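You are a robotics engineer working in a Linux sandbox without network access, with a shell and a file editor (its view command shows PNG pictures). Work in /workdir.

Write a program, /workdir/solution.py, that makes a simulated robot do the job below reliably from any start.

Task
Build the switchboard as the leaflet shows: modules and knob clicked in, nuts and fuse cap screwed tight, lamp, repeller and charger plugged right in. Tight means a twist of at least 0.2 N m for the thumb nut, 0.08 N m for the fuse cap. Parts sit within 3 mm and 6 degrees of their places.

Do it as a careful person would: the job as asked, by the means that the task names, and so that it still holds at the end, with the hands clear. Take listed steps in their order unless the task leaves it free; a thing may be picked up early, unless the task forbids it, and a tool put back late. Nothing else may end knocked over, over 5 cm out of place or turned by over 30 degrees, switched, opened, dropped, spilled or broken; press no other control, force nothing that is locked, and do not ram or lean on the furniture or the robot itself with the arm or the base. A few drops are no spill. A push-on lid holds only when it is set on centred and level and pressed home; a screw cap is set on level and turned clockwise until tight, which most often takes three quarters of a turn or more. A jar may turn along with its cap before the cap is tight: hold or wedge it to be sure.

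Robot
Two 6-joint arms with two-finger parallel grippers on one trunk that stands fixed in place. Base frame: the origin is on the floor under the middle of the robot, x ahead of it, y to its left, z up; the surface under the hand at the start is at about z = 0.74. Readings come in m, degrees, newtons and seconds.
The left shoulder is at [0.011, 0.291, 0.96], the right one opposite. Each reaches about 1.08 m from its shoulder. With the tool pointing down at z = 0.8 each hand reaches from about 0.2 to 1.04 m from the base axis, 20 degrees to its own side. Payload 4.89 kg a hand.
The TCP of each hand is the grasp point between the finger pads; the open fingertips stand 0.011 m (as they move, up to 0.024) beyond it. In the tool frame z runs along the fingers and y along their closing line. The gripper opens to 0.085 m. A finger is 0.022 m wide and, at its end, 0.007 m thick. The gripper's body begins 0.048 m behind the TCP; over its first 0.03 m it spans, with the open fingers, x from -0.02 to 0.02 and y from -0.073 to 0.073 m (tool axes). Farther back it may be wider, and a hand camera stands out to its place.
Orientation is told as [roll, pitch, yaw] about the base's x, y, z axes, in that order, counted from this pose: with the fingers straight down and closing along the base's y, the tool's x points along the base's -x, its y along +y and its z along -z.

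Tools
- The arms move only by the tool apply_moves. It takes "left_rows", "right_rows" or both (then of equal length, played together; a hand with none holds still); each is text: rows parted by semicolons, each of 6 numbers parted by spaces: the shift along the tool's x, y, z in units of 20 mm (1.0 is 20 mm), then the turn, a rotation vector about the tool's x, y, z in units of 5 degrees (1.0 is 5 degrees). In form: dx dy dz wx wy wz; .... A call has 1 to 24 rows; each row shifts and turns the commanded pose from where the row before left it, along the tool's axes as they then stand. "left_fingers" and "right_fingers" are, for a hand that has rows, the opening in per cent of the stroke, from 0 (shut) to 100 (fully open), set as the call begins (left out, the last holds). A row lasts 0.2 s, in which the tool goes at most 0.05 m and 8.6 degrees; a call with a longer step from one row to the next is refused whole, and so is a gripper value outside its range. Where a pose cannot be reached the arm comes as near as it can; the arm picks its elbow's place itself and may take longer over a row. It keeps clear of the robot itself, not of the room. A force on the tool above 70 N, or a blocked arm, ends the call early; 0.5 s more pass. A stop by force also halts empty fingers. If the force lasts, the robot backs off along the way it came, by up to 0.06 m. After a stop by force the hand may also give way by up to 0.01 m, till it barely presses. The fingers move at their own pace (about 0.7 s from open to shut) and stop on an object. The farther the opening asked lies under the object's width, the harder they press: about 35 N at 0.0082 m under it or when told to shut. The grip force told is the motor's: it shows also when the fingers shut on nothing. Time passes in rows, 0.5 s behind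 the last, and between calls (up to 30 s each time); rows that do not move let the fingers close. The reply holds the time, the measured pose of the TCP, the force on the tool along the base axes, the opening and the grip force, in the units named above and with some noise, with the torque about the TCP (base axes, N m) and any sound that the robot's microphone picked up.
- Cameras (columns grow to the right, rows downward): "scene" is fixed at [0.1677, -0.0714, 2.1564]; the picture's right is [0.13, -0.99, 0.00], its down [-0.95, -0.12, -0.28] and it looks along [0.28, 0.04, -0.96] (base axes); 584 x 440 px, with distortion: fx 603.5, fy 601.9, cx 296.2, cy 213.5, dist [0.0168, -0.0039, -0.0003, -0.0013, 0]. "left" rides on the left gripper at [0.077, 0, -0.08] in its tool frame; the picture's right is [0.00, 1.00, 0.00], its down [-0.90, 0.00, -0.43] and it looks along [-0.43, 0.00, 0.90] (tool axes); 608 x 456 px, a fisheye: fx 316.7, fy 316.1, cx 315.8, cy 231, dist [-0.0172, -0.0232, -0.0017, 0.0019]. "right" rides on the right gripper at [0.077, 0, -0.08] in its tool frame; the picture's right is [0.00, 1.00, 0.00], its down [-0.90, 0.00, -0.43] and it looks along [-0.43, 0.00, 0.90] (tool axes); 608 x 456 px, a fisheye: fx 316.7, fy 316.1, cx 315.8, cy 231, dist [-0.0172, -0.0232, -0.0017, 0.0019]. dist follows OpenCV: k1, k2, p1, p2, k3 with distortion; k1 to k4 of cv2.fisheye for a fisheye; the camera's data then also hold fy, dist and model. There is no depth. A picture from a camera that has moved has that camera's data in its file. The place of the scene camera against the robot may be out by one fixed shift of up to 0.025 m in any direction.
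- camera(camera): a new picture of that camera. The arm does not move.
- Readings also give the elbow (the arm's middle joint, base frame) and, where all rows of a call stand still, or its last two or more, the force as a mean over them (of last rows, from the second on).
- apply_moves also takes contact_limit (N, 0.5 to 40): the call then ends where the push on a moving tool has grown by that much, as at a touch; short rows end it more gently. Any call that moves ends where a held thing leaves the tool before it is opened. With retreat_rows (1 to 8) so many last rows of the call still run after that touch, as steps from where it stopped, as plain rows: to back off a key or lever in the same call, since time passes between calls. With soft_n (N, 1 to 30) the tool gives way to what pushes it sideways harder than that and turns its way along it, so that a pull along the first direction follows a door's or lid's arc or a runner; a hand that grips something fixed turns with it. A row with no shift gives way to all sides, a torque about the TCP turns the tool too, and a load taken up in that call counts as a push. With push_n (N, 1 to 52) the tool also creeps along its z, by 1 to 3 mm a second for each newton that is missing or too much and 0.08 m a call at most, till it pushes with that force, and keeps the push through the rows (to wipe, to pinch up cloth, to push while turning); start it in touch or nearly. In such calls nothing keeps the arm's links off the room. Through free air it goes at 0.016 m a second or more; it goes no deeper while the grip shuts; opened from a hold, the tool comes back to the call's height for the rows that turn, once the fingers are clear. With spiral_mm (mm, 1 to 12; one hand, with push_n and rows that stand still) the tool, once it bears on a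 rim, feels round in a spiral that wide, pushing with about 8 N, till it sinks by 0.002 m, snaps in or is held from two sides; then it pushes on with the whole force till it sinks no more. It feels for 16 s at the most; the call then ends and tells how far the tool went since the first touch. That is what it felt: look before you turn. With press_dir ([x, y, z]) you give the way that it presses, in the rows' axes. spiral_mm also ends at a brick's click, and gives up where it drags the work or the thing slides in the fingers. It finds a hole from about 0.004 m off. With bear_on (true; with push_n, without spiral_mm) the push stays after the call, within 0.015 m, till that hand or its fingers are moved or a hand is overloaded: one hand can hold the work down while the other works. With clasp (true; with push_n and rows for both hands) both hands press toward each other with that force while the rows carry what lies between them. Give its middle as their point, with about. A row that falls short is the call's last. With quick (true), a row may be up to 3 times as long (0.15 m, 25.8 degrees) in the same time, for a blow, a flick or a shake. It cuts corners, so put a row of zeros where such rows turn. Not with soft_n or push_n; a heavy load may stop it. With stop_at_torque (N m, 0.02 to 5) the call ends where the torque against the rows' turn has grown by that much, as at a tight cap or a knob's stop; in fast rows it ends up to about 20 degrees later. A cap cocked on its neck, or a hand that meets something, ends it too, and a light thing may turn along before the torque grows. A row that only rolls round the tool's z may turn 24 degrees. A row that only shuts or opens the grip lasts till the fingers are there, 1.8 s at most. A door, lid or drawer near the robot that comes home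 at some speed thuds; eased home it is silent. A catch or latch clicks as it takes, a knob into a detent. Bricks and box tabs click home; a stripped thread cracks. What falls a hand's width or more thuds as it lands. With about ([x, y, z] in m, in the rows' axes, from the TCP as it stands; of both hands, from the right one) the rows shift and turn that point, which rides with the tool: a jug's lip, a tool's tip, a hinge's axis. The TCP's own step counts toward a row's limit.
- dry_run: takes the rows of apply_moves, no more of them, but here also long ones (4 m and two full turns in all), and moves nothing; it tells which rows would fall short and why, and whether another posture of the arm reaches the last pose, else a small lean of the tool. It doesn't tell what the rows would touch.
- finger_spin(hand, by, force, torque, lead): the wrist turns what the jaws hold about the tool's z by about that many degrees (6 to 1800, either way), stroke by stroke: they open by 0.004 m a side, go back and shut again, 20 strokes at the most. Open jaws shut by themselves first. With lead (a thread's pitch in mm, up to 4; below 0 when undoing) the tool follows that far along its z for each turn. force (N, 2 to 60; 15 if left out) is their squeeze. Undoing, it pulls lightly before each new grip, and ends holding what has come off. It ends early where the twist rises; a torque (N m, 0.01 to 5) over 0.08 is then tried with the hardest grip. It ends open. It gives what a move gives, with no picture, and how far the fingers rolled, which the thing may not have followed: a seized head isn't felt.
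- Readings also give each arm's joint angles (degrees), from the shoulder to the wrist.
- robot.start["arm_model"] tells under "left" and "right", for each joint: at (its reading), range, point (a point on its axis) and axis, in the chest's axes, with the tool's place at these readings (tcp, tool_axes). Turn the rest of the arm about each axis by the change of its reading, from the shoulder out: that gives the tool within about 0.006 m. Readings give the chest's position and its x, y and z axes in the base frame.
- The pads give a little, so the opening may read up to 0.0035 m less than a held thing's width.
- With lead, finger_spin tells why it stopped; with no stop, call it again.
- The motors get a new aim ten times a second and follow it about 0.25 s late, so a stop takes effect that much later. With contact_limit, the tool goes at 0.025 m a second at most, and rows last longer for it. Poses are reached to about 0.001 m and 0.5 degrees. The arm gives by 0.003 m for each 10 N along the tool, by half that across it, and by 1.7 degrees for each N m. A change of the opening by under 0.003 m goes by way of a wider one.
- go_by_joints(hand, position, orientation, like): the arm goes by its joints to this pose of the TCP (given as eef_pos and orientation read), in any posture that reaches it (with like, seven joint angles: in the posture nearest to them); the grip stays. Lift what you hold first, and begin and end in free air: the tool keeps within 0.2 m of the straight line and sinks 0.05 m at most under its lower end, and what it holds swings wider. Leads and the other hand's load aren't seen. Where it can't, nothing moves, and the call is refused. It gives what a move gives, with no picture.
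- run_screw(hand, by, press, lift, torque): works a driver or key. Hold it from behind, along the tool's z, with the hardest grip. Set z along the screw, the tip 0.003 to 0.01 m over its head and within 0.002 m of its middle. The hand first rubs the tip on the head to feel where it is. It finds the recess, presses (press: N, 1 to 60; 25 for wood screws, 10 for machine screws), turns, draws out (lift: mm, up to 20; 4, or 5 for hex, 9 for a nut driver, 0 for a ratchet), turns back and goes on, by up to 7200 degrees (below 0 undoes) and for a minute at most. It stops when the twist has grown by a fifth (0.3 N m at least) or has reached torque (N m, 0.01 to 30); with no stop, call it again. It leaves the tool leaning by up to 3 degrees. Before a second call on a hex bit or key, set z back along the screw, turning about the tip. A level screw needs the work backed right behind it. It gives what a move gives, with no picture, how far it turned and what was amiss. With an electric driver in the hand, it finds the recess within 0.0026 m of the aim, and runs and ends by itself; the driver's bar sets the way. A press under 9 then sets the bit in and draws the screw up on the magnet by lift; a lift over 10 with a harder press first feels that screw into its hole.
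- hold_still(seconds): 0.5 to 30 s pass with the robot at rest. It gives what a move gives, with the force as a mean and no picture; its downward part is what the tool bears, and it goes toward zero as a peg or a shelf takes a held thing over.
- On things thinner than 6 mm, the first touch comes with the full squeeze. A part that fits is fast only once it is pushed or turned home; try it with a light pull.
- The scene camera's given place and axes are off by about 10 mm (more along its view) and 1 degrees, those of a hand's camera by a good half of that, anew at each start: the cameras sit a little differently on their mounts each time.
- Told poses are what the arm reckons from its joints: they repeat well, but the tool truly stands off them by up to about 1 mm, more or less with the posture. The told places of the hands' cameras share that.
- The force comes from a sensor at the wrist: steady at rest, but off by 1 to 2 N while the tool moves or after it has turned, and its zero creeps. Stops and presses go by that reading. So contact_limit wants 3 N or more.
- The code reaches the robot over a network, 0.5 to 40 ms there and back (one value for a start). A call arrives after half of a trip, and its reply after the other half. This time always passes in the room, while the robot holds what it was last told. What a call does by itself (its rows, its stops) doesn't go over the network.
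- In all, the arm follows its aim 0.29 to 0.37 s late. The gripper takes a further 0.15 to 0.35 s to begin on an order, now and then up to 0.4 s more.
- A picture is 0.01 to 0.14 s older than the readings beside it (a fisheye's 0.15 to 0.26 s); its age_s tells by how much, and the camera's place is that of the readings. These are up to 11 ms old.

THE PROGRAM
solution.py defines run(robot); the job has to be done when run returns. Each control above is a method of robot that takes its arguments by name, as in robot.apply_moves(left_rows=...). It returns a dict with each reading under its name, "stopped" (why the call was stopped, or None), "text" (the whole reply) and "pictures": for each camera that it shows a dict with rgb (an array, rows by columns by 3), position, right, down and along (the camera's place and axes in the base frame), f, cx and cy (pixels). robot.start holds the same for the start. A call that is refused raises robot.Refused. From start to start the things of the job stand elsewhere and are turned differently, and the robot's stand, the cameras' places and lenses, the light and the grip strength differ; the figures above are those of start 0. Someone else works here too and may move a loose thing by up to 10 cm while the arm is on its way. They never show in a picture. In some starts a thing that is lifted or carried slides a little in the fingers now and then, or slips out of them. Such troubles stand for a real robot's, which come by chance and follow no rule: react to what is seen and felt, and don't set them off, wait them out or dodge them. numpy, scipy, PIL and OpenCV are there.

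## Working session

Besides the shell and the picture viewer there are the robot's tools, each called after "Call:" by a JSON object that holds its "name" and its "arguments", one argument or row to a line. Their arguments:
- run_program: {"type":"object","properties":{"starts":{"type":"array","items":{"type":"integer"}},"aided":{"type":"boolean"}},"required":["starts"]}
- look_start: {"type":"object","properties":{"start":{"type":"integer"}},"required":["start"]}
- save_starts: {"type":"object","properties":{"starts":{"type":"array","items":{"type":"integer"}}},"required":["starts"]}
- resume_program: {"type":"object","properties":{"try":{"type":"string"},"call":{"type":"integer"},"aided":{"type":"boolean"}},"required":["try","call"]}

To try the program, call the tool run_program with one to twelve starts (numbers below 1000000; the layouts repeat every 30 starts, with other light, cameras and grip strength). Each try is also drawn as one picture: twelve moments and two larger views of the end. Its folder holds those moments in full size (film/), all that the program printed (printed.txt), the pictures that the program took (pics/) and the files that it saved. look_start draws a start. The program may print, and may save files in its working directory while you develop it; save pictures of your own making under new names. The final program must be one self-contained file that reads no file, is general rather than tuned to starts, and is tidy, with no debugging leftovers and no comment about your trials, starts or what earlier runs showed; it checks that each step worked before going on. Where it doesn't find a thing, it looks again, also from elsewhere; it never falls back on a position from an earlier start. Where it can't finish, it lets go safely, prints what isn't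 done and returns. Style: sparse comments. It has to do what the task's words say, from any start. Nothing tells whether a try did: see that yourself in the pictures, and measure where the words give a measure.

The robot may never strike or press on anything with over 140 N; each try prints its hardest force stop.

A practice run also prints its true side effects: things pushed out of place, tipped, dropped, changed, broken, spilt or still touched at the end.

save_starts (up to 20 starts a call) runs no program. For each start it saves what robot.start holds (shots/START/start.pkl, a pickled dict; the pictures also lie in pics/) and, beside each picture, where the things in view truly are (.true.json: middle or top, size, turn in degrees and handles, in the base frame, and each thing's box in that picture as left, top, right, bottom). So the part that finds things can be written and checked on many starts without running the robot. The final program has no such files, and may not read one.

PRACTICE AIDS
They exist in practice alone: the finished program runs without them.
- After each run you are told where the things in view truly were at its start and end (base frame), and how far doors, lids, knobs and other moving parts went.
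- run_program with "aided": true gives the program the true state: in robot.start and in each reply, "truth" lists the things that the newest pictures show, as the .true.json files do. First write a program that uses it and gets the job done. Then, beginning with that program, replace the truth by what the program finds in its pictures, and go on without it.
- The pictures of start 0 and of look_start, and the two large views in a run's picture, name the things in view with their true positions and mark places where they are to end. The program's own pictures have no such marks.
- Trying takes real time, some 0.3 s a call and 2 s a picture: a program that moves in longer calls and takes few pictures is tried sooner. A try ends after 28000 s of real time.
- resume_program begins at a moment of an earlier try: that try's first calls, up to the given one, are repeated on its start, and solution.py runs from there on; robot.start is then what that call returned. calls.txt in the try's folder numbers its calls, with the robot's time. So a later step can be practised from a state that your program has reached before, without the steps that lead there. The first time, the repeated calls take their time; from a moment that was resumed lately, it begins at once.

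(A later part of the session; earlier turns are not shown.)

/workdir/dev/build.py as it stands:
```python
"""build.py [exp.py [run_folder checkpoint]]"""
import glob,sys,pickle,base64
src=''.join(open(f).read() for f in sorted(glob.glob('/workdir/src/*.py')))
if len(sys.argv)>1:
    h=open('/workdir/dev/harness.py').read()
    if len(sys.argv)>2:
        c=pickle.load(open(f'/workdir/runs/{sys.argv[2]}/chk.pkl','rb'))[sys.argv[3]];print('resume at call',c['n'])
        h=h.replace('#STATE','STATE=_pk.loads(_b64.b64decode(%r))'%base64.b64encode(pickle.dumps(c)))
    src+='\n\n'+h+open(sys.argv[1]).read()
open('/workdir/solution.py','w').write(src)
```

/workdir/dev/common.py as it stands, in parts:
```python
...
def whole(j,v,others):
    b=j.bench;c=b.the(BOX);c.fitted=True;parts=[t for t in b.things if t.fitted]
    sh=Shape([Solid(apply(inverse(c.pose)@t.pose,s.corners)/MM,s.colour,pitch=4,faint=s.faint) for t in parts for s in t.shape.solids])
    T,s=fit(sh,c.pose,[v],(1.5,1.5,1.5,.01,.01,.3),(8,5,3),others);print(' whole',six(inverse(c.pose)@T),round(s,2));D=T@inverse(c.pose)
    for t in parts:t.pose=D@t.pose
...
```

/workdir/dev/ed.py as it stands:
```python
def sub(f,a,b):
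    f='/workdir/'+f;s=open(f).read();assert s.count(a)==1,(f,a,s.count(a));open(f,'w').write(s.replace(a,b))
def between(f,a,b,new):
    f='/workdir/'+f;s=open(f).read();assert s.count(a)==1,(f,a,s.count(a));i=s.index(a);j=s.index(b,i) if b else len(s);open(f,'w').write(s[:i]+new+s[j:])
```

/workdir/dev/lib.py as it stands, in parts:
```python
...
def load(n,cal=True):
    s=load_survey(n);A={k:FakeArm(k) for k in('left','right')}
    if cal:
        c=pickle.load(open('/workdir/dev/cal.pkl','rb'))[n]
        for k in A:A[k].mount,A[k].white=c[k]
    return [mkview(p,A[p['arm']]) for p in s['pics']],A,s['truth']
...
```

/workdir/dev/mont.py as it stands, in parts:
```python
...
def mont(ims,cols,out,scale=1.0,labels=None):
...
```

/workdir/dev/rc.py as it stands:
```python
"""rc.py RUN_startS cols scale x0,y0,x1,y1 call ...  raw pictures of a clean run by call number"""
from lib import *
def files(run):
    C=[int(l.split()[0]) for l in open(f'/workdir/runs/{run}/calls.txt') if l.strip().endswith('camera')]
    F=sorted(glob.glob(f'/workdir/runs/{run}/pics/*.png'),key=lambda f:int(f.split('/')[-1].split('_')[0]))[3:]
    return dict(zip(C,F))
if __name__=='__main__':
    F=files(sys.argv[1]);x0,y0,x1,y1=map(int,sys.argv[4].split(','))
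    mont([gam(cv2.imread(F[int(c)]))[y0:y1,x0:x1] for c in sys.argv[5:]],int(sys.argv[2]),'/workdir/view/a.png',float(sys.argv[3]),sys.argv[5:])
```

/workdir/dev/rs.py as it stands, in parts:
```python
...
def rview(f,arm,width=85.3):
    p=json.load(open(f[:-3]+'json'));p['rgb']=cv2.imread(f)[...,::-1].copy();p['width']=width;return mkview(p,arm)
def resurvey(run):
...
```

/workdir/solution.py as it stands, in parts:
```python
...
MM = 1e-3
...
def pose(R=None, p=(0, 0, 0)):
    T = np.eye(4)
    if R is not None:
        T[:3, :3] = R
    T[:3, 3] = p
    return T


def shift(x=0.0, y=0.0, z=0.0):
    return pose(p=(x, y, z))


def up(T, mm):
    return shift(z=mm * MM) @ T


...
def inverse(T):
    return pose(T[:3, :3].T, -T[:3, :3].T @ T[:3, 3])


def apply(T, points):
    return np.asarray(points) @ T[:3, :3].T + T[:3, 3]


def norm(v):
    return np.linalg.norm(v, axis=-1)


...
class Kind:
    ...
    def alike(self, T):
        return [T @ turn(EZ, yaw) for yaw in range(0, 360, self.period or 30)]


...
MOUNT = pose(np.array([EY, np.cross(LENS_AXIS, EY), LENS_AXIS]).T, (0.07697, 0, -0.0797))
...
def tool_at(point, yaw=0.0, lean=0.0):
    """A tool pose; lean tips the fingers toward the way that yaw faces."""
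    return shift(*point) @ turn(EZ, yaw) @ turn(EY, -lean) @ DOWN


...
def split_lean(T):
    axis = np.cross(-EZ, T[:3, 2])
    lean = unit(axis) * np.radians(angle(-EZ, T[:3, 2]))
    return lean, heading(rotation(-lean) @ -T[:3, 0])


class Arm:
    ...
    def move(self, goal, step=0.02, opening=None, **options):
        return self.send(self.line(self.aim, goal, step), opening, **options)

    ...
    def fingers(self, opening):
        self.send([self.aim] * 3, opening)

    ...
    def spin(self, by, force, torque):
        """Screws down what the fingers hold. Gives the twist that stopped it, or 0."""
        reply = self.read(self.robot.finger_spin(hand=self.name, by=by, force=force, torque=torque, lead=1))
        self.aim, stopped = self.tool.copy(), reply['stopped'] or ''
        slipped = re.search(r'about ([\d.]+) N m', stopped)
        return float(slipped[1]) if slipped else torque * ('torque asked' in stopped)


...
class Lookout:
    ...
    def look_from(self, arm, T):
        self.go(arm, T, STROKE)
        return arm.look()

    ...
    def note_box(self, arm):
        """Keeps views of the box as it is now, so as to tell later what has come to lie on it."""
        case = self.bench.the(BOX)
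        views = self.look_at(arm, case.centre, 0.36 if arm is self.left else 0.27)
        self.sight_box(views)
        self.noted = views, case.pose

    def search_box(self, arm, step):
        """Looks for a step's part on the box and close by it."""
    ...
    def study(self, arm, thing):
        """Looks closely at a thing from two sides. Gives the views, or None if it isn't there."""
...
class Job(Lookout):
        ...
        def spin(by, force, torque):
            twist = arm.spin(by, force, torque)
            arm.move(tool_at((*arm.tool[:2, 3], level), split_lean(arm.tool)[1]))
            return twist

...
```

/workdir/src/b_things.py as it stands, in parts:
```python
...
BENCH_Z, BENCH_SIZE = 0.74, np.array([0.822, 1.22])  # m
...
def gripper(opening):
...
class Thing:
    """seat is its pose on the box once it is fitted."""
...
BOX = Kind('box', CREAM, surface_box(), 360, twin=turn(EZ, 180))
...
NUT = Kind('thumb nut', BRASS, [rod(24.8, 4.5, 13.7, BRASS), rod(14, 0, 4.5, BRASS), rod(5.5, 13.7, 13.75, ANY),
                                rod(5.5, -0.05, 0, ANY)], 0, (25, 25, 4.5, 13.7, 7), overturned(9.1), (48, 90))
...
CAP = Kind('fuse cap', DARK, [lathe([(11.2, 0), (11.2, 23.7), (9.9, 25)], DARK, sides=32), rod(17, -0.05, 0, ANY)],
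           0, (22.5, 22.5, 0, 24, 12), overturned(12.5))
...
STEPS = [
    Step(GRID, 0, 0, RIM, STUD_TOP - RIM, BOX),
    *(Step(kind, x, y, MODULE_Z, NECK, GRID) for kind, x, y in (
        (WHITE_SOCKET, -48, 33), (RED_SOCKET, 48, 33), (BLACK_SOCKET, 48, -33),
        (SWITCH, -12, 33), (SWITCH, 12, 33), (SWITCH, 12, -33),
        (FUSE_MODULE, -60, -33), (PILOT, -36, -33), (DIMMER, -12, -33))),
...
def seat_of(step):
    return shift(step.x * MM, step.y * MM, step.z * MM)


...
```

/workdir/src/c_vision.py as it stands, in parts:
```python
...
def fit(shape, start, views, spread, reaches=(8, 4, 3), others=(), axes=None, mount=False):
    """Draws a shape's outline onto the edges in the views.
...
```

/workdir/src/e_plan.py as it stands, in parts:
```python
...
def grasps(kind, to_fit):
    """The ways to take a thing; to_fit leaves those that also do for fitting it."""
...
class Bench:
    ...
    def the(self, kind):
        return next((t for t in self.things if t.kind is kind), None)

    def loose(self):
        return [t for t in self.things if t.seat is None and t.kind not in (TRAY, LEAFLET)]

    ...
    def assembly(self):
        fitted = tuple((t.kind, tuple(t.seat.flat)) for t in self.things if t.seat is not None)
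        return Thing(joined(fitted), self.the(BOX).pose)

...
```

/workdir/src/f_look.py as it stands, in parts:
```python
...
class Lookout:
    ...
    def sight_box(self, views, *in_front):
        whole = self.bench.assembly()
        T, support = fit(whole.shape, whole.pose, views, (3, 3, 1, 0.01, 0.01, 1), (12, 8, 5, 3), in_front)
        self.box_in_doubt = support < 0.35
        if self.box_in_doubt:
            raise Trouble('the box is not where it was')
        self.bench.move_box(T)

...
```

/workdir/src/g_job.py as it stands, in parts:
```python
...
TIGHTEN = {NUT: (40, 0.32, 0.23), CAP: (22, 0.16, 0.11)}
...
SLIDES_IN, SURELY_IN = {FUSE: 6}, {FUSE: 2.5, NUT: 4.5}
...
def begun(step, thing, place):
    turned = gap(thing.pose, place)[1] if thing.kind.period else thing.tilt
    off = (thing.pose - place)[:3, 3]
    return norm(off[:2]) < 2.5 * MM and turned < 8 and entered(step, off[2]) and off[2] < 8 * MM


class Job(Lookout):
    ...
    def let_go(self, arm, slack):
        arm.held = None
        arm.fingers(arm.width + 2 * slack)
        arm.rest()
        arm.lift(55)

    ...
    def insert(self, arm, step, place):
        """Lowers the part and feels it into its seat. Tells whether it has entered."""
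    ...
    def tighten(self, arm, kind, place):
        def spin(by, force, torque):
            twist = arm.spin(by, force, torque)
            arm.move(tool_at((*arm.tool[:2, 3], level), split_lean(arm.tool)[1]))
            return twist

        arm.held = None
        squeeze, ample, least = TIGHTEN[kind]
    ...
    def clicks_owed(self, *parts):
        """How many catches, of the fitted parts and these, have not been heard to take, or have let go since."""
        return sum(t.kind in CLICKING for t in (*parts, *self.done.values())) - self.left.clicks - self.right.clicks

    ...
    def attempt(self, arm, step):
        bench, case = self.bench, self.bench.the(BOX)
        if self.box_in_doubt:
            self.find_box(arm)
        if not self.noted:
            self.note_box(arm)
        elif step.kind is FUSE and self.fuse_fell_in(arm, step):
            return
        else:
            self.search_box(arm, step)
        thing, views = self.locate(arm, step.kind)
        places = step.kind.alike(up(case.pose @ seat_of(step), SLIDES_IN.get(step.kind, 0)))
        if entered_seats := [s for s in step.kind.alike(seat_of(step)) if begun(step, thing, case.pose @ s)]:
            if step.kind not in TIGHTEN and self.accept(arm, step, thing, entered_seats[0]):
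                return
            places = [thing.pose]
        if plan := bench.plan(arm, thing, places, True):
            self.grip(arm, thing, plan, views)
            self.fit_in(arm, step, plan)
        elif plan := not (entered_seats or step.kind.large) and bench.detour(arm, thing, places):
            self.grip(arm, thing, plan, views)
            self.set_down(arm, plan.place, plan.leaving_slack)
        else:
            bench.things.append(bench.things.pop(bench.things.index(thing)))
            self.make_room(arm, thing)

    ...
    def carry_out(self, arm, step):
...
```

Call:
{"name": "resume_program", "arguments": {
  "try": "051_start457",
  "call": 427
}}

```text
start 457: the program ran to its end; ended at 1154 s after 18 calls; force stops 0; side effects: none; picture: runs/053_start457/film.png
truly, at the start (base frame, m): surface box middle [0.565, 0.035, 0.777], turned -90.0 degrees; module grid middle [0.593, 0.382, 0.757], turned 111.0 degrees; cover plate middle [0.826, 0.362, 0.772], turned -90.0 degrees; cartridge fuse middle [0.59, -0.366, 0.76], turned 56.0 degrees; socket module middle [0.788, -0.17, 0.764], turned -90.0 degrees; switch module middle [0.681, -0.132, 0.766], turned -112.0 degrees; switch module middle [0.703, -0.199, 0.766], turned -90.0 degrees; socket module middle [0.788, -0.245, 0.764], turned -90.0 degrees; fuse module middle [0.682, -0.248, 0.77], turned 95.0 degrees; pilot module middle [0.703, -0.287, 0.765], turned -90.0 degrees; dimmer module middle [0.703, -0.331, 0.771], turned -90.0 degrees; switch module middle [0.702, -0.426, 0.758], turned -152.0 degrees; socket module middle [0.788, -0.32, 0.764], turned -90.0 degrees; thumb nut middle [0.499, -0.137, 0.747], turned -172.0 degrees; thumb nut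 middle [0.469, -0.186, 0.747], turned -19.0 degrees; fuse cap middle [0.427, -0.293, 0.752], turned -53.0 degrees
truly, at the end (base frame, m): surface box middle [0.565, 0.034, 0.777], turned -90.0 degrees; module grid middle [0.565, 0.035, 0.792], turned -90.0 degrees; cover plate middle [0.565, 0.034, 0.81], turned 90.0 degrees; cartridge fuse middle [0.59, -0.366, 0.76], turned 56.0 degrees; socket module middle [0.598, 0.083, 0.794], turned -90.0 degrees; switch module middle [0.598, 0.023, 0.795], turned -90.0 degrees; switch module middle [0.598, 0.047, 0.795], turned -90.0 degrees; socket module middle [0.597, -0.013, 0.794], turned -90.0 degrees; fuse module middle [0.532, 0.095, 0.799], turned -89.0 degrees; pilot module middle [0.532, 0.071, 0.794], turned -90.0 degrees; dimmer module middle [0.531, 0.047, 0.8], turned 89.0 degrees; switch module middle [0.531, 0.023, 0.796], turned -90.0 degrees; socket module middle [0.531, -0.013, 0.794], turned -90.0 degrees; thumb nut middle [0.564, -0.056, 0.812], turned -161.0 degrees; thumb nut middle [0.565, 0.124, 0.812], turned -72.0 degrees; fuse cap middle [0.427, -0.293, 0.752], turned -53.0 degrees
clock: 1133.0
left_eef_pos: [0.4023, 0.5007, 1.0499]
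left_orientation: [0.2, -0.3, -0.4]
left_force: [2.2, -2.4, -1.8]
left_mean force: [2.16, -2.37, -2.0]
left_torque: [0.36, 0.35, 0.01]
left_grip_width: 0.0112
left_finger_force: 0.0
left_joint angles: [-35.7, -22.6, 0.0, 121.6, 99.3, 90.0, -36.0]
left_elbow: [-0.0691, 0.319, 1.352]
right_eef_pos: [0.5642, -0.0555, 0.8431]
right_orientation: [-0.1, -0.1, 4.0]
right_force: [-2.8, -3.5, -0.7]
right_mean force: [-3.12, -3.69, -0.23]
right_torque: [0.54, -0.45, 0.14]
right_grip_width: 0.0
right_finger_force: 32.0
right_joint angles: [23.5, 28.7, 0.0, 100.6, 129.3, 90.1, 19.5]
right_elbow: [0.244, -0.3321, 1.333]
chest position: [-0.0001, -0.0001, 0.96]
chest axes: [[1.0, 0.0, 0.0], [0.0, 1.0, 0.0], [0.0, 0.0, 1.0]]
fingers rolled: 0.0
strokes: 0
stopped: the grip shut on nothing
## start 1133.0 [0.5642, -0.0555, 0.8431] [-0.1, -0.1, 4.0] w 0.0 F [-2.8, -3.5, -0.7] roll 19.5 | stopped: the grip shut on nothing
## flat 1133.8 [0.5642, -0.0555, 0.8431] [-0.1, -0.1, 4.0] w 0.0 F [-2.7, -3.7, -0.1] roll 19.5 | stopped: None
## again 1135.9 [0.5642, -0.0555, 0.8431] [-0.1, -0.1, 4.0] w 0.0 F [-3.1, -3.5, -0.5] roll 19.5 | stopped: the jaws are shut, and hold nothing
## flat 1139.1 [0.5642, -0.0555, 0.8434] [-0.1, -0.1, 4.0] w 8.1 F [0.0, -0.4, 1.0] roll 19.5 | stopped: None
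## opened 1141.5 [0.5641, -0.0556, 0.8433] [0.4, 0.1, 4.0] w 0.0 F [-0.1, 0.6, -0.1] roll 19.3 | stopped: the jaws are shut, and hold nothing
## flat 1144.7 [0.564, -0.0555, 0.8434] [-0.1, -0.1, 4.0] w 8.1 F [-0.2, 0.1, 2.8] roll 19.5 | stopped: None
## shut 1146.3 [0.5639, -0.0554, 0.843] [0.0, -0.1, 4.0] w 0.0 F [0.1, 0.3, 1.9] roll 19.5 | stopped: None
## shut first 1147.6 [0.5638, -0.0555, 0.8431] [-0.1, -0.1, 4.0] w 0.0 F [0.3, -0.1, -0.2] roll 19.5 | stopped: the grip shut on nothing
## flat 1152.0 [0.5637, -0.0554, 0.8434] [0.0, 0.0, 24.1] w 8.1 F [-1.3, -1.1, 2.4] roll -0.6 | stopped: None
## turned 1154.3 [0.5637, -0.0554, 0.8434] [0.0, 0.0, 24.1] w 0.0 F [-1.0, -0.6, 0.1] roll -0.6 | stopped: the jaws are shut, and hold nothing
```

```bash
cd /workdir; cp bak/solution051.py solution.py; grep -n "NUT\|CAP" src/b_things.py src/e_plan.py; sed -n '/^def grasps/,/^def /p;/^def gripper/,/^def /p' src/*.py; cd dev; cat > t39.py <<'E'
from rc import *
import json
for k in NUT,CAP:
    st=[s for s in STEPS if s.kind is k][0];T=shift(z=BENCH_Z)@seat_of(st);g=grasps(k,True)[0]
    print(k.name,'level',up(T@g.pose,2)[2,3],'solids',[(round(apply(T,s.corners)[:,2].min(),4),round(apply(T,s.corners)[:,2].max(),4)) for s in k.shape.solids],'w',g.width,'tip',gripper(round(g.width)).corners[:,2].max(),gripper(0).corners[:,2].max())
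for d in sorted(glob.glob('/workdir/runs/04[789]_*')+glob.glob('/workdir/runs/05[01]_*')):
    run=d.split('/')[-1];F=files(run);L=[l.split() for l in open(d+'/calls.txt') if l[0].isdigit() or l.strip()[0].isdigit()];t={int(l[0]):float(l[1]) for l in L}
    S=[int(l[0]) for l in L if 'finger_spin' in l];out=''
    for s,nx in zip(S,S[1:]+[9999]):
        out+=' %d'%round(t[s]-t[s-1])
        if nx-s>4:
            c=min(c for c in F if c>s);p=json.load(open(F[c][:-3]+'json'));u,_,v=np.linalg.svd(np.array([p['right'],p['down'],p['along']]).T)
            out+=' [%.1f] |'%((pose(u@v,p['position'])@inverse(MOUNT))[2,3]*1e3-55)
    print(run,out)
mont([cv2.imread(sorted(glob.glob('/workdir/runs/053_start457/pics/*right.png'))[0])[200:420,200:440],cv2.imread(sorted(glob.glob('/workdir/runs/053_start457/pics/*right.png'))[-1])[200:420,200:440]],2,'/workdir/view/a.png',3,['a','b'])
E
python t39.py
```

```text
src/b_things.py:182:NUT = Kind('thumb nut', BRASS, [rod(24.8, 4.5, 13.7, BRASS), rod(14, 0, 4.5, BRASS), rod(5.5, 13.7, 13.75, ANY),
src/b_things.py:187:CAP = Kind('fuse cap', DARK, [lathe([(11.2, 0), (11.2, 23.7), (9.9, 25)], DARK, sides=32), rod(17, -0.05, 0, ANY)],
src/b_things.py:212:    *(Step(NUT, s * STUD_X, 0, RIM + GRID_THICK + COVER_THICK, 9, BOX) for s in SIDES),
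src/b_things.py:215:    Step(CAP, -60, -33, MODULE_Z + 37.5, 20, FUSE_MODULE),
src/e_plan.py:53:    if to_fit and kind in (NUT, CAP):
src/e_plan.py:62:    if not to_fit and kind in (NUT, KNOB, CAP):
src/e_plan.py:65:    if not to_fit and kind in (FUSE, KNOB, CAP, *PLUGS):
def gripper(opening):
    g, tip = opening / 2, finger_tip(opening)

    def link(side, *joints):
        return Solid([(sx * half, side * (y + r * np.cos(a)), z + r * np.sin(a)) for half, y, z, r in joints
                      for sx in SIDES for a in np.arange(8) * np.pi / 4], DARK, pitch=8)

    solids = [Solid([(sx * x, s * (g + y), tip - z) for sx in SIDES for y in (0, 7)
                     for x, z in ((8, 0), (10.1, 0.9), (11, 3), (11, 37.5))], DARK, crease=80) for s in SIDES]
    for s in SIDES:
        solids += [box(15, 6.5, tip - 40, tip - 7, DARK, y=s * (g + 10.25)),
                   link(s, (14, g + 7.5, tip - 44.5, 6.5), (17, 0.75 * g + 9, 0.75 * tip - 53, 6), (20, 13, -77, 6)),
                   link(s, (8, g + 7.5, tip - 44.5, 6), (8, g + 25.5, tip - 51, 5)),
                   link(s, (14, g + 25.5, tip - 51, 5.5), (15, 57 + 0.15 * g, -62 - 0.62 * g, 6))]
    solids += [link(1, (16, -18, -54, 6), (16, 18, -54, 6), (20, -37, -85, 6), (20, 37, -85, 6), (20, 0, -100, 6)),
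               lathe([(38, -205), (38, -100)], DARK, sides=12, pitch=20),
               box(27, 36, -120, -83, DARK, x=-43.5, pitch=10),
               Solid([(x, s * 15, z) for x, z in ((62, -95), (88, -82), (100, -104), (37, -126), (37, -115))
                      for s in SIDES], DARK, pitch=10)]
    return Shape(solids)


def surface_box():
def grasps(kind, to_fit):
    """The ways to take a thing; to_fit leaves those that also do for fitting it."""
    if kind is GRID:
        return [Grasp(tool_at((x * MM, y * MM, 0), yaw + half), 1, width, cost) for half in (0, 180)
                for x, y, yaw, width, cost in ((0, 27, 90, 50, 0.0), (39, 0, 0, 27, 0.3), (48, 0, 0, 27, 0.4))]
    if kind is COVER:
        return [Grasp(tool_at(12.5 * MM * EZ, yaw), 0, 8, 0) for yaw in (0, 180)]
    size_x, size_y, z0, z1, tips = kind.block
    found = [Grasp(tool_at(tips * MM * EZ, yaw), 0, size_x if yaw % 180 else size_y, 0)
             for yaw in range(0, 360, 90 if kind.period else 15)]
    if to_fit and kind in (NUT, CAP):
        return found
    most = 180 if not to_fit else 60 if kind in (FUSE, *PLUGS) else 20
    middle = shift(z=(z0 + z1) / 2 * MM)
    pinch = functools.partial(pinches, to_fit=to_fit, thin=kind is FUSE)
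    for yaw in range(0, 360, 90 if kind.period else 30):
        length, width = (size_y, size_x) if yaw % 180 else (size_x, size_y)
        found += pinch(middle @ turn(EZ, yaw), length * bool(kind.period), width, z1 - z0,
                       most if kind.period or yaw % 180 == 0 else 20)
    if not to_fit and kind in (NUT, KNOB, CAP):
        for yaw in range(0, 360, 30):
            found += pinch(middle @ turn(EX, 180) @ turn(EZ, yaw), 0, size_x, z1 - z0, 20)
    if not to_fit and kind in (FUSE, KNOB, CAP, *PLUGS):
        length = round(np.ptp(kind.shape.corners[:, 2]) / MM)
        for side in SIDES:
            found += pinch(shift(*kind.shape.centre) @ turn(EX, 90 * side), 6, length, 6, 180, cost=0.8)
    return found


def pinches(middle, length, width, height, most, to_fit, thin, cost=0.0):
thumb nut level 0.8379964972655941 solids [(np.float64(0.8095), np.float64(0.8187)), (np.float64(0.805), np.float64(0.8095)), (np.float64(0.8187), np.float64(0.8188)), (np.float64(0.8049), np.float64(0.805))] w 25 tip 0.023996497265594153 0.024116780755299404
fuse cap level 0.8526315254033998 solids [(np.float64(0.8145), np.float64(0.8395)), (np.float64(0.8144), np.float64(0.8145))] w 22.5 tip 0.024155218102807012 0.024116780755299404
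047_start248  61 54 45 17 7 15 [838.0] | 61 53 46 16 7 14 [839.7] | 59 24 12 [853.1] |
047_start250  60 53 45 8 7 21 [838.4] | 69 53 45 7 7 14 [838.2] | 58 25 12 [854.0] |
047_start254  62 54 46 15 [837.7] | 61 54 47 14 [838.4] | 59 25 13 [852.2] |
047_start255  61 54 46 14 [837.4] | 61 52 47 14 [838.1] | 60 25 13 [853.2] |
047_start256  62 55 47 17 7 15 [837.6] | 62 55 48 17 8 14 [838.0] | 61 25 13 [852.4] |
047_start258  63 54 47 15 [835.2] | 60 54 46 14 [835.8] | 60 25 13 [850.4] |
047_start260  62 54 46 15 [837.9] | 61 54 46 14 [838.0] | 60 25 13 [852.9] |
047_start263  63 55 46 14 [838.2] | 63 54 46 14 [838.5] | 60 16 13 [853.2] |
048_start302  62 53 47 8 15 17 13 7 15 22 [838.5] | 62 53 45 8 7 14 [838.6] | 60 25 12 [853.1] |
048_start303  63 54 47 14 [837.7] | 62 54 46 14 [838.2] | 60 24 13 [853.5] |
048_start306  63 54 47 15 [837.3] | 63 54 46 15 [838.8] | 61 26 13 [851.8] |
048_start307  62 54 46 15 [837.9] | 62 53 47 15 [839.1] | 60 25 13 [852.6] |
048_start309  62 54 45 7 8 14 [839.8] | 61 53 45 8 7 15 [839.3] | 59 24 13 [853.9] |
048_start312  62 54 47 14 [838.5] | 62 55 47 14 [839.0] | 60 25 13 [852.7] |
048_start313  62 55 49 8 8 15 [838.3] | 62 55 48 8 8 14 [839.5] | 60 26 14 [852.8] |
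048_start322  64 55 47 15 [837.8] | 64 54 47 14 [838.8] | 63 25 13 [853.9] |
049_start347  61 52 46 16 15 14 [838.1] | 62 52 46 16 16 15 [837.7] | 60 24 12 [852.2] |
049_start349  62 53 47 8 7 15 [839.2] | 62 54 47 8 7 22 [839.0] | 61 25 13 [853.9] |
049_start351  60 53 45 16 7 14 [838.5] | 61 53 46 16 8 14 [838.0] | 60 24 12 [853.3] |
049_start355  62 53 46 8 7 15 [838.6] | 61 53 47 8 7 14 [838.4] | 60 25 14 [853.4] |
049_start356  64 55 47 16 7 14 [838.6] | 63 55 47 17 8 14 [838.4] | 62 26 14 [852.8] |
049_start358  63 54 46 8 7 16 12 7 15 22 [838.7] | 61 54 46 8 7 14 [839.0] | 60 25 12 [853.4] |
049_start361  61 54 46 14 [839.4] | 62 54 45 14 [838.6] | 59 24 12 [854.4] |
049_start364  60 52 46 16 7 14 [837.7] | 61 52 46 16 16 13 [838.3] | 58 25 12 [853.1] |
050_start395  60 52 45 14 [838.6] | 61 52 46 14 [838.6] | 60 24 13 [852.4] |
050_start401 
050_start403  63 55 47 14 [836.9] | 63 55 48 15 [839.0] | 60 25 13 [852.6] |
050_start414  62 53 45 14 [838.4] | 61 53 47 14 [839.9] | 60 25 12 [853.1] |
050_start417  63 54 46 8 15 13 [838.3] | 63 54 46 8 7 14 [838.7] | 62 17 13 [853.6] |
050_start419  62 53 46 15 [837.6] | 60 53 45 14 [837.7] | 59 25 12 [852.6] |
050_start420  64 55 47 8 8 14 [838.5] | 64 54 48 8 7 15 [837.9] | 62 26 13 [853.4] |
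050_start432  61 54 45 14 [839.5] | 62 55 46 15 [839.5] | 59 24 13 [854.3] |
051_start401  61 53 47 15 [838.9] | 62 54 47 17 14 [838.2] | 61 25 13 [855.1] |
051_start452  62 54 46 15 [838.1] | 62 54 46 14 [839.2] | 60 25 13 [853.0] |
051_start457  62 54 46 14 [838.7] | 61 52 45 2 2 2 2 2 [883.6] | 16 2 2 2 2 2 2 2 [883.7] | 12 14 [839.2] | 60 25 13 [853.2] |
051_start463  61 53 46 16 [838.5] | 61 53 46 15 [839.7] | 59 24 13 [852.9] |
051_start466  61 53 46 15 [839.8] | 60 54 47 15 [838.9] | 59 25 13 [854.0] |
051_start471  62 53 46 14 [839.2] | 62 53 47 14 [838.2] | 59 24 13 [853.0] |
051_start474  62 54 48 14 [836.9] | 63 55 47 15 [837.7] | 61 25 13 [852.1] |
051_start478  61 52 46 16 16 13 [838.3] | 60 52 46 15 [838.7] | 59 25 13 [853.3] |
```

View /workdir/view/a.png

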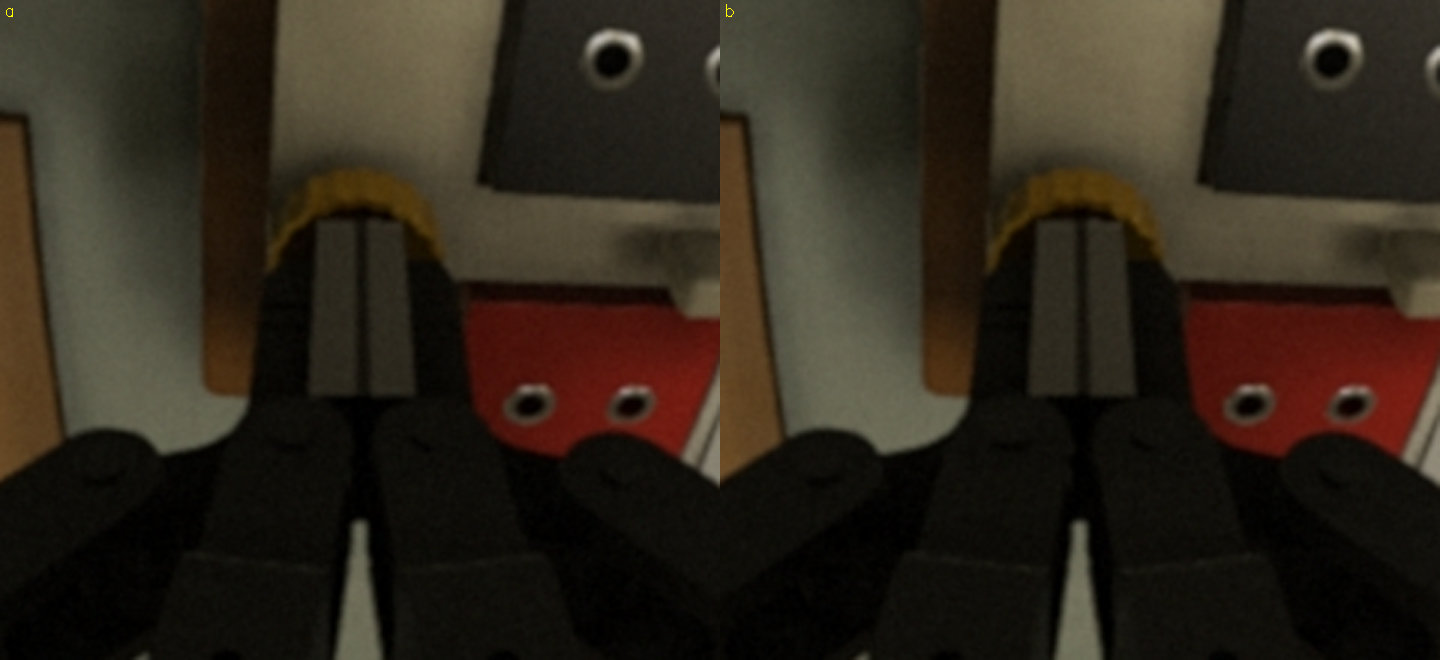

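```bash
cd /workdir/dev; sed -n '/def assembly/,/def loose/p;/def move_box/,+8p' ../src/e_plan.py | head -50; cat > t40.py <<'E'
from rs import *
j,F=resurvey('051_start457');b=j.bench;case=b.the(BOX)
n=[i for i,s in enumerate(STEPS) if s.kind is NUT][1]
for s in STEPS[:n]:
    t=next(t for t in b.loose() if t.kind is s.kind);t.seat=seat_of(s);t.pose=case.pose@t.seat
for cs,w in((360,362),85),((394,),33),((396,398),85),((412,),24),((441,443),85),((460,462),85),((483,),24),((490,492),85),((531,533),85),((552,),33),((554,556),85):
    V=[rview(F[c],j.right,w) for c in cs];whole=b.assembly();o=[]
    for sz in 1,.3,.1,.01:
        T,s=fit(whole.shape,whole.pose,V,(3,3,sz,.01,.01,1),(12,8,5,3));o.append(f'{six(T)[[0,1,2,5]]} s{s:.2f}')
    print(cs,*o)
    try:j.sight_box(V)
    except Trouble as e:print(e)
E
python t40.py
```

```text
    def assembly(self):
        fitted = tuple((t.kind, tuple(t.seat.flat)) for t in self.things if t.seat is not None)
        return Thing(joined(fitted), self.the(BOX).pose)

    def move_box(self, T):
    def move_box(self, T):
        for thing in self.things:
        for thing in self.things:
            if thing.seat is not None:
            if thing.seat is not None:
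                thing.pose = T @ thing.seat
                thing.pose = T @ thing.seat


    def clearance(self, balls, things, enough=0.03):
    def clearance(self, balls, things, enough=0.03):
        """How far balls keep off the bench, the things, and the walls behind its far and right edges."""
        """How far balls keep off the bench, the things, and the walls behind its far and right edges."""
        points, radii = balls[:, :3], balls[:, 3]
        points, radii = balls[:, :3], balls[:, 3]
        least = min(enough, (np.minimum.reduce([points[:, 2] - BENCH_Z, points[:, 1] - self.low[1] + 0.015,
        least = min(enough, (np.minimum.reduce([points[:, 2] - BENCH_Z, points[:, 1] - self.low[1] + 0.015,
                                                self.high[0] + 0.015 - points[:, 0]]) - radii).min())
        low, high = points.min(0), points.max(0)
        for thing in things:
            apart = norm(thing.centre.clip(low, high) - thing.centre) - thing.shape.radius - radii.max()
            if least > max(apart, -2 * MM):
                local = apply(inverse(thing.pose), points)
                near = (np.maximum(thing.shape.corners.min(0) - local, local - thing.shape.corners.max(0)).max(1)
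                        < radii + least)
                if near.any():
                    least = min(least, (thing.shape.distance(local[near]) - radii[near]).min())
        return least

    def strain(self, arm, T, balls, things, margin=0.0):
        """How awkward a tool pose is, or None where the arm can't take it."""
        posture = arm.posture(T)
        if not posture or abs(posture[0]) > 162:
            return None
        if any(self.clearance(b, things, margin + MM) <= margin for b in (posture[1], moved(T, balls))):
            return None
        return roll_cost(posture)

    def ways(self, arm, T, width, slacks, things, margin=0.0):
        """The strain and the widest slack with which the hand gets down to a pose."""
        best = None
        for i, slack in reversed(list(enumerate(slacks))):
            balls = hand_balls(width, slack)
            strain = self.strain(arm, T, balls, things, margin)
            if strain is None or any(self.strain(arm, up(T, z), balls, things, margin) is None for z in (15, 40)):
(360, 362) [564.95  34.44 740.23 -90.23] s0.65 [564.95  34.44 740.13 -90.24] s0.65 [564.95  34.44 740.03 -90.24] s0.65 [564.95  34.44 740.   -90.24] s0.65
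(394,) [564.5   34.37 740.85 -90.02] s0.73 [564.5   34.37 740.85 -90.02] s0.73 [564.52  34.35 740.76 -90.02] s0.73 [564.65  34.26 740.26 -90.  ] s0.72
(396, 398) [564.63  34.5  740.18 -90.05] s0.67 [564.63  34.5  740.47 -90.04] s0.67 [564.63  34.5  740.78 -90.05] s0.67 [564.62  34.49 740.85 -90.05] s0.67
(412,) [564.27  33.87 740.82 -89.99] s0.66 [564.28  33.88 740.8  -89.99] s0.66 [564.3   33.91 740.69 -89.98] s0.66 [564.38  34.08 740.21 -89.97] s0.65
(441, 443) [564.4   34.29 740.34 -90.15] s0.67 [564.4   34.28 740.55 -90.14] s0.67 [564.4   34.28 740.77 -90.14] s0.67 [564.4   34.28 740.82 -90.14] s0.67
(460, 462) [563.57  29.51 740.39 -90.41] s0.67 [563.57  29.51 740.37 -90.41] s0.67 [563.57  29.51 740.35 -90.41] s0.67 [563.57  29.51 740.34 -90.41] s0.67
(483,) [564.19  27.15 752.28 -89.6 ] s0.43 [564.94  29.05 742.19 -89.75] s0.38 [565.05  29.38 740.73 -89.75] s0.37 [565.1   29.42 740.4  -89.78] s0.36
(490, 492) [562.68  24.4  741.54 -90.77] s0.68 [562.65  24.37 746.23 -90.78] s0.67 [562.6   24.36 751.03 -90.78] s0.67 [562.59  24.35 752.27 -90.78] s0.67
(531, 533) [562.58  24.81 740.42 -90.74] s0.67 [562.57  24.81 740.91 -90.74] s0.67 [562.57  24.8  741.41 -90.74] s0.67 [562.57  24.8  741.54 -90.74] s0.67
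(552,) [562.59  23.69 741.27 -90.67] s0.65 [562.6   23.7  741.21 -90.66] s0.64 [562.64  23.77 740.91 -90.66] s0.64 [562.7   23.9  740.44 -90.64] s0.64
(554, 556) [562.74  24.56 740.24 -90.75] s0.66 [562.74  24.55 740.69 -90.74] s0.66 [562.73  24.55 741.15 -90.75] s0.66 [562.73  24.55 741.27 -90.75] s0.66
```

```bash
cd /workdir; cat > dev/diag.py <<'E'


def run(robot):
    robot.start['pictures']=robot.camera(camera='right')['pictures'];a=Arm(robot,'right')
    def show(tag):
        r=a.reply;print('##',tag,r['clock'],r['right_eef_pos'],r['right_orientation'],'w %.1f'%a.width,'F',r['right_force'],'|',(r['stopped'] or '')[:110])
    def flat(level):a.move(tool_at((*a.tool[:2,3],level),split_lean(a.tool)[1]))
    for level in .8388,.8388,.8400,.8410,.8378,.8368,.8358:
        if a.width<30:a.fingers(33)
        flat(level);show(f'level {level}')
        a.spin(800,15,.08);show('  soft');flat(level);show('  flat')
        a.spin(45,40,.32);show('  hard')
E
cat bak/solution051.py dev/diag.py > solution.py; grep -n "MODULE_Z\b" src/b_things.py | head -3; sed -n '/^def socket/,/^def /p' src/b_things.py
```

```text
204:MODULE_Z = RIM + GRID_THICK - NECK
207:    *(Step(kind, x, y, MODULE_Z, NECK, GRID) for kind, x, y in (
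213:    Step(FUSE, -60, -33, MODULE_Z + 33, 11, FUSE_MODULE),
def socket(colour):
    return module(47, colour, *(rod(9, FACE, FACE + 0.2, ANY, x=s * PIN_X) for s in SIDES))


def rocker():
```

Call:
{"name": "resume_program", "arguments": {
  "try": "051_start457",
  "call": 427
}}

```text
start 457: the program ran to its end; ended at 1284 s after 32 calls; force stops 0; side effects: none; picture: runs/054_start457/film.png
truly, at the start (base frame, m): surface box middle [0.565, 0.035, 0.777], turned -90.0 degrees; module grid middle [0.593, 0.382, 0.757], turned 111.0 degrees; cover plate middle [0.826, 0.362, 0.772], turned -90.0 degrees; cartridge fuse middle [0.59, -0.366, 0.76], turned 56.0 degrees; socket module middle [0.788, -0.17, 0.764], turned -90.0 degrees; switch module middle [0.681, -0.132, 0.766], turned -112.0 degrees; switch module middle [0.703, -0.199, 0.766], turned -90.0 degrees; socket module middle [0.788, -0.245, 0.764], turned -90.0 degrees; fuse module middle [0.682, -0.248, 0.77], turned 95.0 degrees; pilot module middle [0.703, -0.287, 0.765], turned -90.0 degrees; dimmer module middle [0.703, -0.331, 0.771], turned -90.0 degrees; switch module middle [0.702, -0.426, 0.758], turned -152.0 degrees; socket module middle [0.788, -0.32, 0.764], turned -90.0 degrees; thumb nut middle [0.499, -0.137, 0.747], turned -172.0 degrees; thumb nut middle [0.469, -0.186, 0.747], turned -19.0 degrees; fuse cap middle [0.427, -0.293, 0.752], turned -53.0 degrees
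truly, at the end (base frame, m): surface box middle [0.564, 0.034, 0.777], turned -90.0 degrees; module grid middle [0.564, 0.035, 0.792], turned -90.0 degrees; cover plate middle [0.565, 0.034, 0.81], turned 90.0 degrees; cartridge fuse middle [0.59, -0.366, 0.76], turned 56.0 degrees; socket module middle [0.598, 0.082, 0.794], turned -90.0 degrees; switch module middle [0.598, 0.022, 0.795], turned -90.0 degrees; switch module middle [0.598, 0.046, 0.795], turned -91.0 degrees; socket module middle [0.597, -0.014, 0.794], turned -90.0 degrees; fuse module middle [0.532, 0.095, 0.799], turned -90.0 degrees; pilot module middle [0.532, 0.071, 0.794], turned -90.0 degrees; dimmer module middle [0.531, 0.047, 0.8], turned 89.0 degrees; switch module middle [0.531, 0.023, 0.796], turned -90.0 degrees; socket module middle [0.531, -0.013, 0.794], turned -90.0 degrees; thumb nut middle [0.564, -0.056, 0.812], turned 164.0 degrees; thumb nut middle [0.565, 0.124, 0.812], turned -72.0 degrees; fuse cap middle [0.427, -0.293, 0.752], turned -53.0 degrees
, -0.1, -19.8] w 38.1 F [-2.0, -2.2, -0.1] | 
##   hard 1188.5 [0.5643, -0.0554, 0.8389] [-0.2, -0.1, -24.1] w 38.1 F [-2.2, -2.3, -0.3] | the twist at the wrist rose to the torque asked for
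## level 0.84 1189.3 [0.5639, -0.0555, 0.84] [-0.2, -0.1, -24.1] w 38.1 F [-2.1, -2.2, 0.2] | 
##   soft 1191.0 [0.5638, -0.0551, 0.8428] [-0.2, 0.0, -24.1] w 0.0 F [-2.6, -2.4, 0.3] | the grip shut on nothing
##   flat 1191.8 [0.5638, -0.0551, 0.8428] [-0.1, -0.1, -24.1] w 0.0 F [-3.5, -3.2, 6.3] | 
##   hard 1193.9 [0.5627, -0.0554, 0.843] [-0.2, -0.1, -24.1] w 0.0 F [-2.2, -2.2, -0.8] | the jaws are shut, and hold nothing
## level 0.841 1196.4 [0.5628, -0.0557, 0.8409] [-0.2, -0.1, -24.1] w 32.9 F [-2.8, -2.4, -0.3] | 
##   soft 1199.1 [0.5627, -0.056, 0.8428] [0.1, 0.3, -24.1] w 0.0 F [-2.7, -2.6, -0.4] | the jaws are shut, and hold nothing
##   flat 1199.9 [0.5627, -0.0558, 0.8427] [-0.2, -0.1, -24.1] w 0.0 F [-3.5, -3.2, 4.4] | 
##   hard 1202.0 [0.5627, -0.0558, 0.8427] [-0.2, -0.1, -24.1] w 0.0 F [-2.3, -2.4, -0.5] | the jaws are shut, and hold nothing
## level 0.8378 1204.6 [0.5618, -0.0563, 0.8376] [0.2, -0.4, -24.1] w 32.9 F [-2.6, -2.1, -0.4] | 
##   soft 1216.7 [0.5624, -0.0552, 0.8381] [0.2, -0.3, -24.2] w 38.1 F [-2.0, -2.5, -1.0] | the twist at the wrist rose to the torque asked for
##   flat 1217.5 [0.5623, -0.0553, 0.8381] [-0.2, 0.0, -24.2] w 38.1 F [-2.6, -2.4, -1.0] | 
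##   hard 1230.7 [0.5623, -0.055, 0.8381] [-0.2, 0.0, -27.8] w 38.1 F [-1.8, -2.4, -1.0] | the twist at the wrist rose to the torque asked for
## level 0.8368 1231.5 [0.5623, -0.0549, 0.8372] [-0.1, 0.0, -27.8] w 38.1 F [-2.2, -2.9, -0.6] | 
##   soft 1243.8 [0.5622, -0.055, 0.8372] [-0.2, 0.0, -27.5] w 38.1 F [-2.2, -2.5, -1.3] | the twist at the wrist rose to the torque asked for
##   flat 1244.6 [0.5622, -0.055, 0.8372] [-0.2, 0.0, -27.5] w 38.1 F [-2.4, -2.5, -1.2] | 
##   hard 1257.5 [0.5622, -0.0549, 0.8373] [-0.2, 0.0, -31.1] w 38.1 F [-2.7, -2.4, -0.6] | the twist at the wrist rose to the torque asked for
## level 0.8358 1258.3 [0.5626, -0.0549, 0.8362] [-0.2, 0.0, -31.1] w 38.1 F [-2.4, -2.0, -0.4] | 
##   soft 1270.6 [0.5626, -0.055, 0.8353] [-0.2, 0.0, -30.4] w 38.4 F [-2.3, -2.2, -0.4] | the twist at the wrist rose to the torque asked for
##   flat 1271.4 [0.5626, -0.055, 0.8353] [-0.2, 0.0, -30.4] w 38.4 F [-2.7, -2.4, -0.6] | 
##   hard 1284.0 [0.5625, -0.0548, 0.8354] [-0.2, -0.1, -33.7] w 38.4 F [-2.6, -1.9, -0.5] | the twist at the wrist rose to the torque asked for
```

```bash
cd /workdir; cp bak/solution051.py solution.py
cat > /tmp/e.py <<'E'
import sys;sys.path.insert(0,'/workdir/dev')
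from ed import sub
sub('src/g_job.py','''            twist = arm.spin(by, force, torque)
            arm.move(tool_at((*arm.tool[:2, 3], level), split_lean(arm.tool)[1]))
''','''            twist = arm.spin(by, force, torque)
            if ridden_up := arm.width < grasp.width / 2:
                arm.fingers(grasp.width + 8)
            arm.move(tool_at((*arm.tool[:2, 3], level - 1.5 * MM * ridden_up), split_lean(arm.tool)[1]))
''')
sub('src/g_job.py','''        arm.held = None
        squeeze, ample, least = TIGHTEN[kind]
        level = up(place @ grasps(kind, True)[0].pose, 2)[2, 3]
''','''        arm.held, grasp = None, grasps(kind, True)[0]
        squeeze, ample, least = TIGHTEN[kind]
        level = up(place @ grasp.pose, 2 if kind is CAP else 0)[2, 3]
''')
E
python /tmp/e.py; sed -n 182,183p src/b_things.py; grep -n "FACE\b.*=" src/b_things.py | head -2; cd dev; cat > t41.py <<'E'
from rs import *
j,F=resurvey('051_start457');b=j.bench;case=b.the(BOX);arm=j.right
n=[i for i,s in enumerate(STEPS) if s.kind is NUT][1];step=STEPS[n]
for s in STEPS[:n]:
    t=next(t for t in b.loose() if t.kind is s.kind);t.seat=seat_of(s);t.pose=case.pose@t.seat
it=iter([396,398,441,443,445,447,460,462,472,474]);j.look_from=lambda a,T:rview(F[next(it)],a);j.look_at=lambda a,*_:[j.look_from(a,0),j.look_from(a,0)]
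j.note_box(arm);t=next(t for t in b.loose() if t.kind is NUT);t.pose=case.pose@seat_of(step)
for _ in range(2):
    j.search_box(arm,step);t=next(t for t in b.loose() if t.kind is NUT);P=case.pose@seat_of(step);print('seat',six(P),'search',six(t.pose),begun(step,t,P))
    j.study(arm,t);print('study',six(t.pose),begun(step,t,P),NUT.twin is not None and begun(step,Thing(NUT,t.pose@NUT.twin),P))
E
time python t41.py
```

```text
NUT = Kind('thumb nut', BRASS, [rod(24.8, 4.5, 13.7, BRASS), rod(14, 0, 4.5, BRASS), rod(5.5, 13.7, 13.75, ANY),
                                rod(5.5, -0.05, 0, ANY)], 0, (25, 25, 4.5, 13.7, 7), overturned(9.1), (48, 90))
8:NECK, FACE = 22, 32.5
82:    return module(47, colour, *(rod(9, FACE, FACE + 0.2, ANY, x=s * PIN_X) for s in SIDES))
seat [564.23 -55.52 805.37  -0.02  -0.06 -90.13] search [565.08 -54.5  803.09   8.54  -1.59  -0.2 ] False
study [564.64 -55.62 803.74  -0.    -0.   -90.13] True False
seat [562.98 -60.35 805.57  -0.02  -0.09 -90.39] search [563.84 -59.33 802.98  -2.64  -7.34 102.33] True
study [563.15 -60.62 804.2    0.    -0.   -90.39] True False
real	0m15.891s
user	0m15.605s
sys	0m0.181s
```

```bash
cd /workdir
cat > /tmp/e.py <<'E'
import sys;sys.path.insert(0,'/workdir/dev')
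from ed import sub
sub('src/g_job.py','''            arm.move(tool_at((*arm.tool[:2, 3], level - 1.5 * MM * ridden_up), split_lean(arm.tool)[1]))
''','''            headroom = 0 if twist or ridden_up or force == squeeze else 2 * MM
            arm.move(tool_at((*arm.tool[:2, 3], (place @ grasp.pose)[2, 3] + headroom), split_lean(arm.tool)[1]))
''')
sub('src/g_job.py','''        level = up(place @ grasp.pose, 2 if kind is CAP else 0)[2, 3]
''','')
sub('src/g_job.py','''        places = step.kind.alike(up(case.pose @ seat_of(step), SLIDES_IN.get(step.kind, 0)))
''','''        due = Thing(step.kind, case.pose @ seat_of(step))
        if step.kind is NUT and norm(thing.centre - due.centre) < 4 * MM:  # so low on its stud it can only be level
            thing.pose = shift(*thing.centre - due.centre) @ due.pose
        places = step.kind.alike(up(due.pose, SLIDES_IN.get(step.kind, 0)))
''')
E
python /tmp/e.py; awk 'length>120' src/*.py; sed -n '/def tighten/,/def prod/p' src/g_job.py; cd dev; cat > t42.py <<'E'
from rs import *
j,F=resurvey('051_start457');b=j.bench
S=dict(th=[(t.kind.name,t.pose.tolist()) for t in b.things],low=b.low.tolist(),mount=j.right.mount.tolist(),white=j.right.white.tolist())
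open('diag.py','w').write('''


def run(robot):
    S=%r
    robot.start['pictures']={**robot.camera(camera='right')['pictures'],**robot.camera(camera='left')['pictures']}
    KN={k.name:k for k in [v for v in globals().values() if isinstance(v,Kind)]+[s.kind for s in STEPS]}
    j=Job(robot);b=j.bench;a=j.right;b.low=np.array(S['low']);b.things=[Thing(KN[n],np.array(T)) for n,T in S['th']]
    a.mount=a.mount@inverse(MOUNT)@np.array(S['mount']);a.white=np.array(S['white']);case=b.the(BOX)
    n=[i for i,s in enumerate(STEPS) if s.kind is NUT][1]
    for s in STEPS[:n+1]:
        t=next(t for t in b.loose() if t.kind is s.kind);t.seat=seat_of(s);t.pose=case.pose@t.seat;j.done[s]=t
    a.clicks=j.clicks_owed();spin=a.spin
    def logged(*x):
        z=a.tool[2,3];r=spin(*x);print('spin',x,'z %%.4f -> %%.4f w %%.1f twist'%%(z,a.tool[2,3],a.width),r,(a.reply['stopped'] or '')[:40]);return r
    a.spin=logged;rec=j.recover
    def recover(arm):print('RECOVER',__import__('sys').exc_info()[1]);rec(arm)
    j.recover=recover
    j.tighten(a,NUT,up(t.pose,.8));j.let_go(a,0)
    for s in STEPS[n],STEPS[n-1]:
        j.done.pop(s).seat=None;j.carry_out(a,s);print('done')
'''%S)
E
python t42.py; cd ..; python dev/build.py; cp solution.py bak/solution056.py; cp -r src bak/src056; cat dev/diag.py >> solution.py
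```

```text
    def tighten(self, arm, kind, place):
        def spin(by, force, torque):
            twist = arm.spin(by, force, torque)
            if ridden_up := arm.width < grasp.width / 2:
                arm.fingers(grasp.width + 8)
            headroom = 0 if twist or ridden_up or force == squeeze else 2 * MM
            arm.move(tool_at((*arm.tool[:2, 3], (place @ grasp.pose)[2, 3] + headroom), split_lean(arm.tool)[1]))
            return twist

        arm.held, grasp = None, grasps(kind, True)[0]
        squeeze, ample, least = TIGHTEN[kind]
        for _ in range(5):
            if spin(800, 15, 0.08) and any(spin(45, squeeze, torque) >= least for torque in (ample, ample, least)):
                return
        raise Trouble(f'the {kind.name} does not come tight')

    def prod(self, arm, thing):
```

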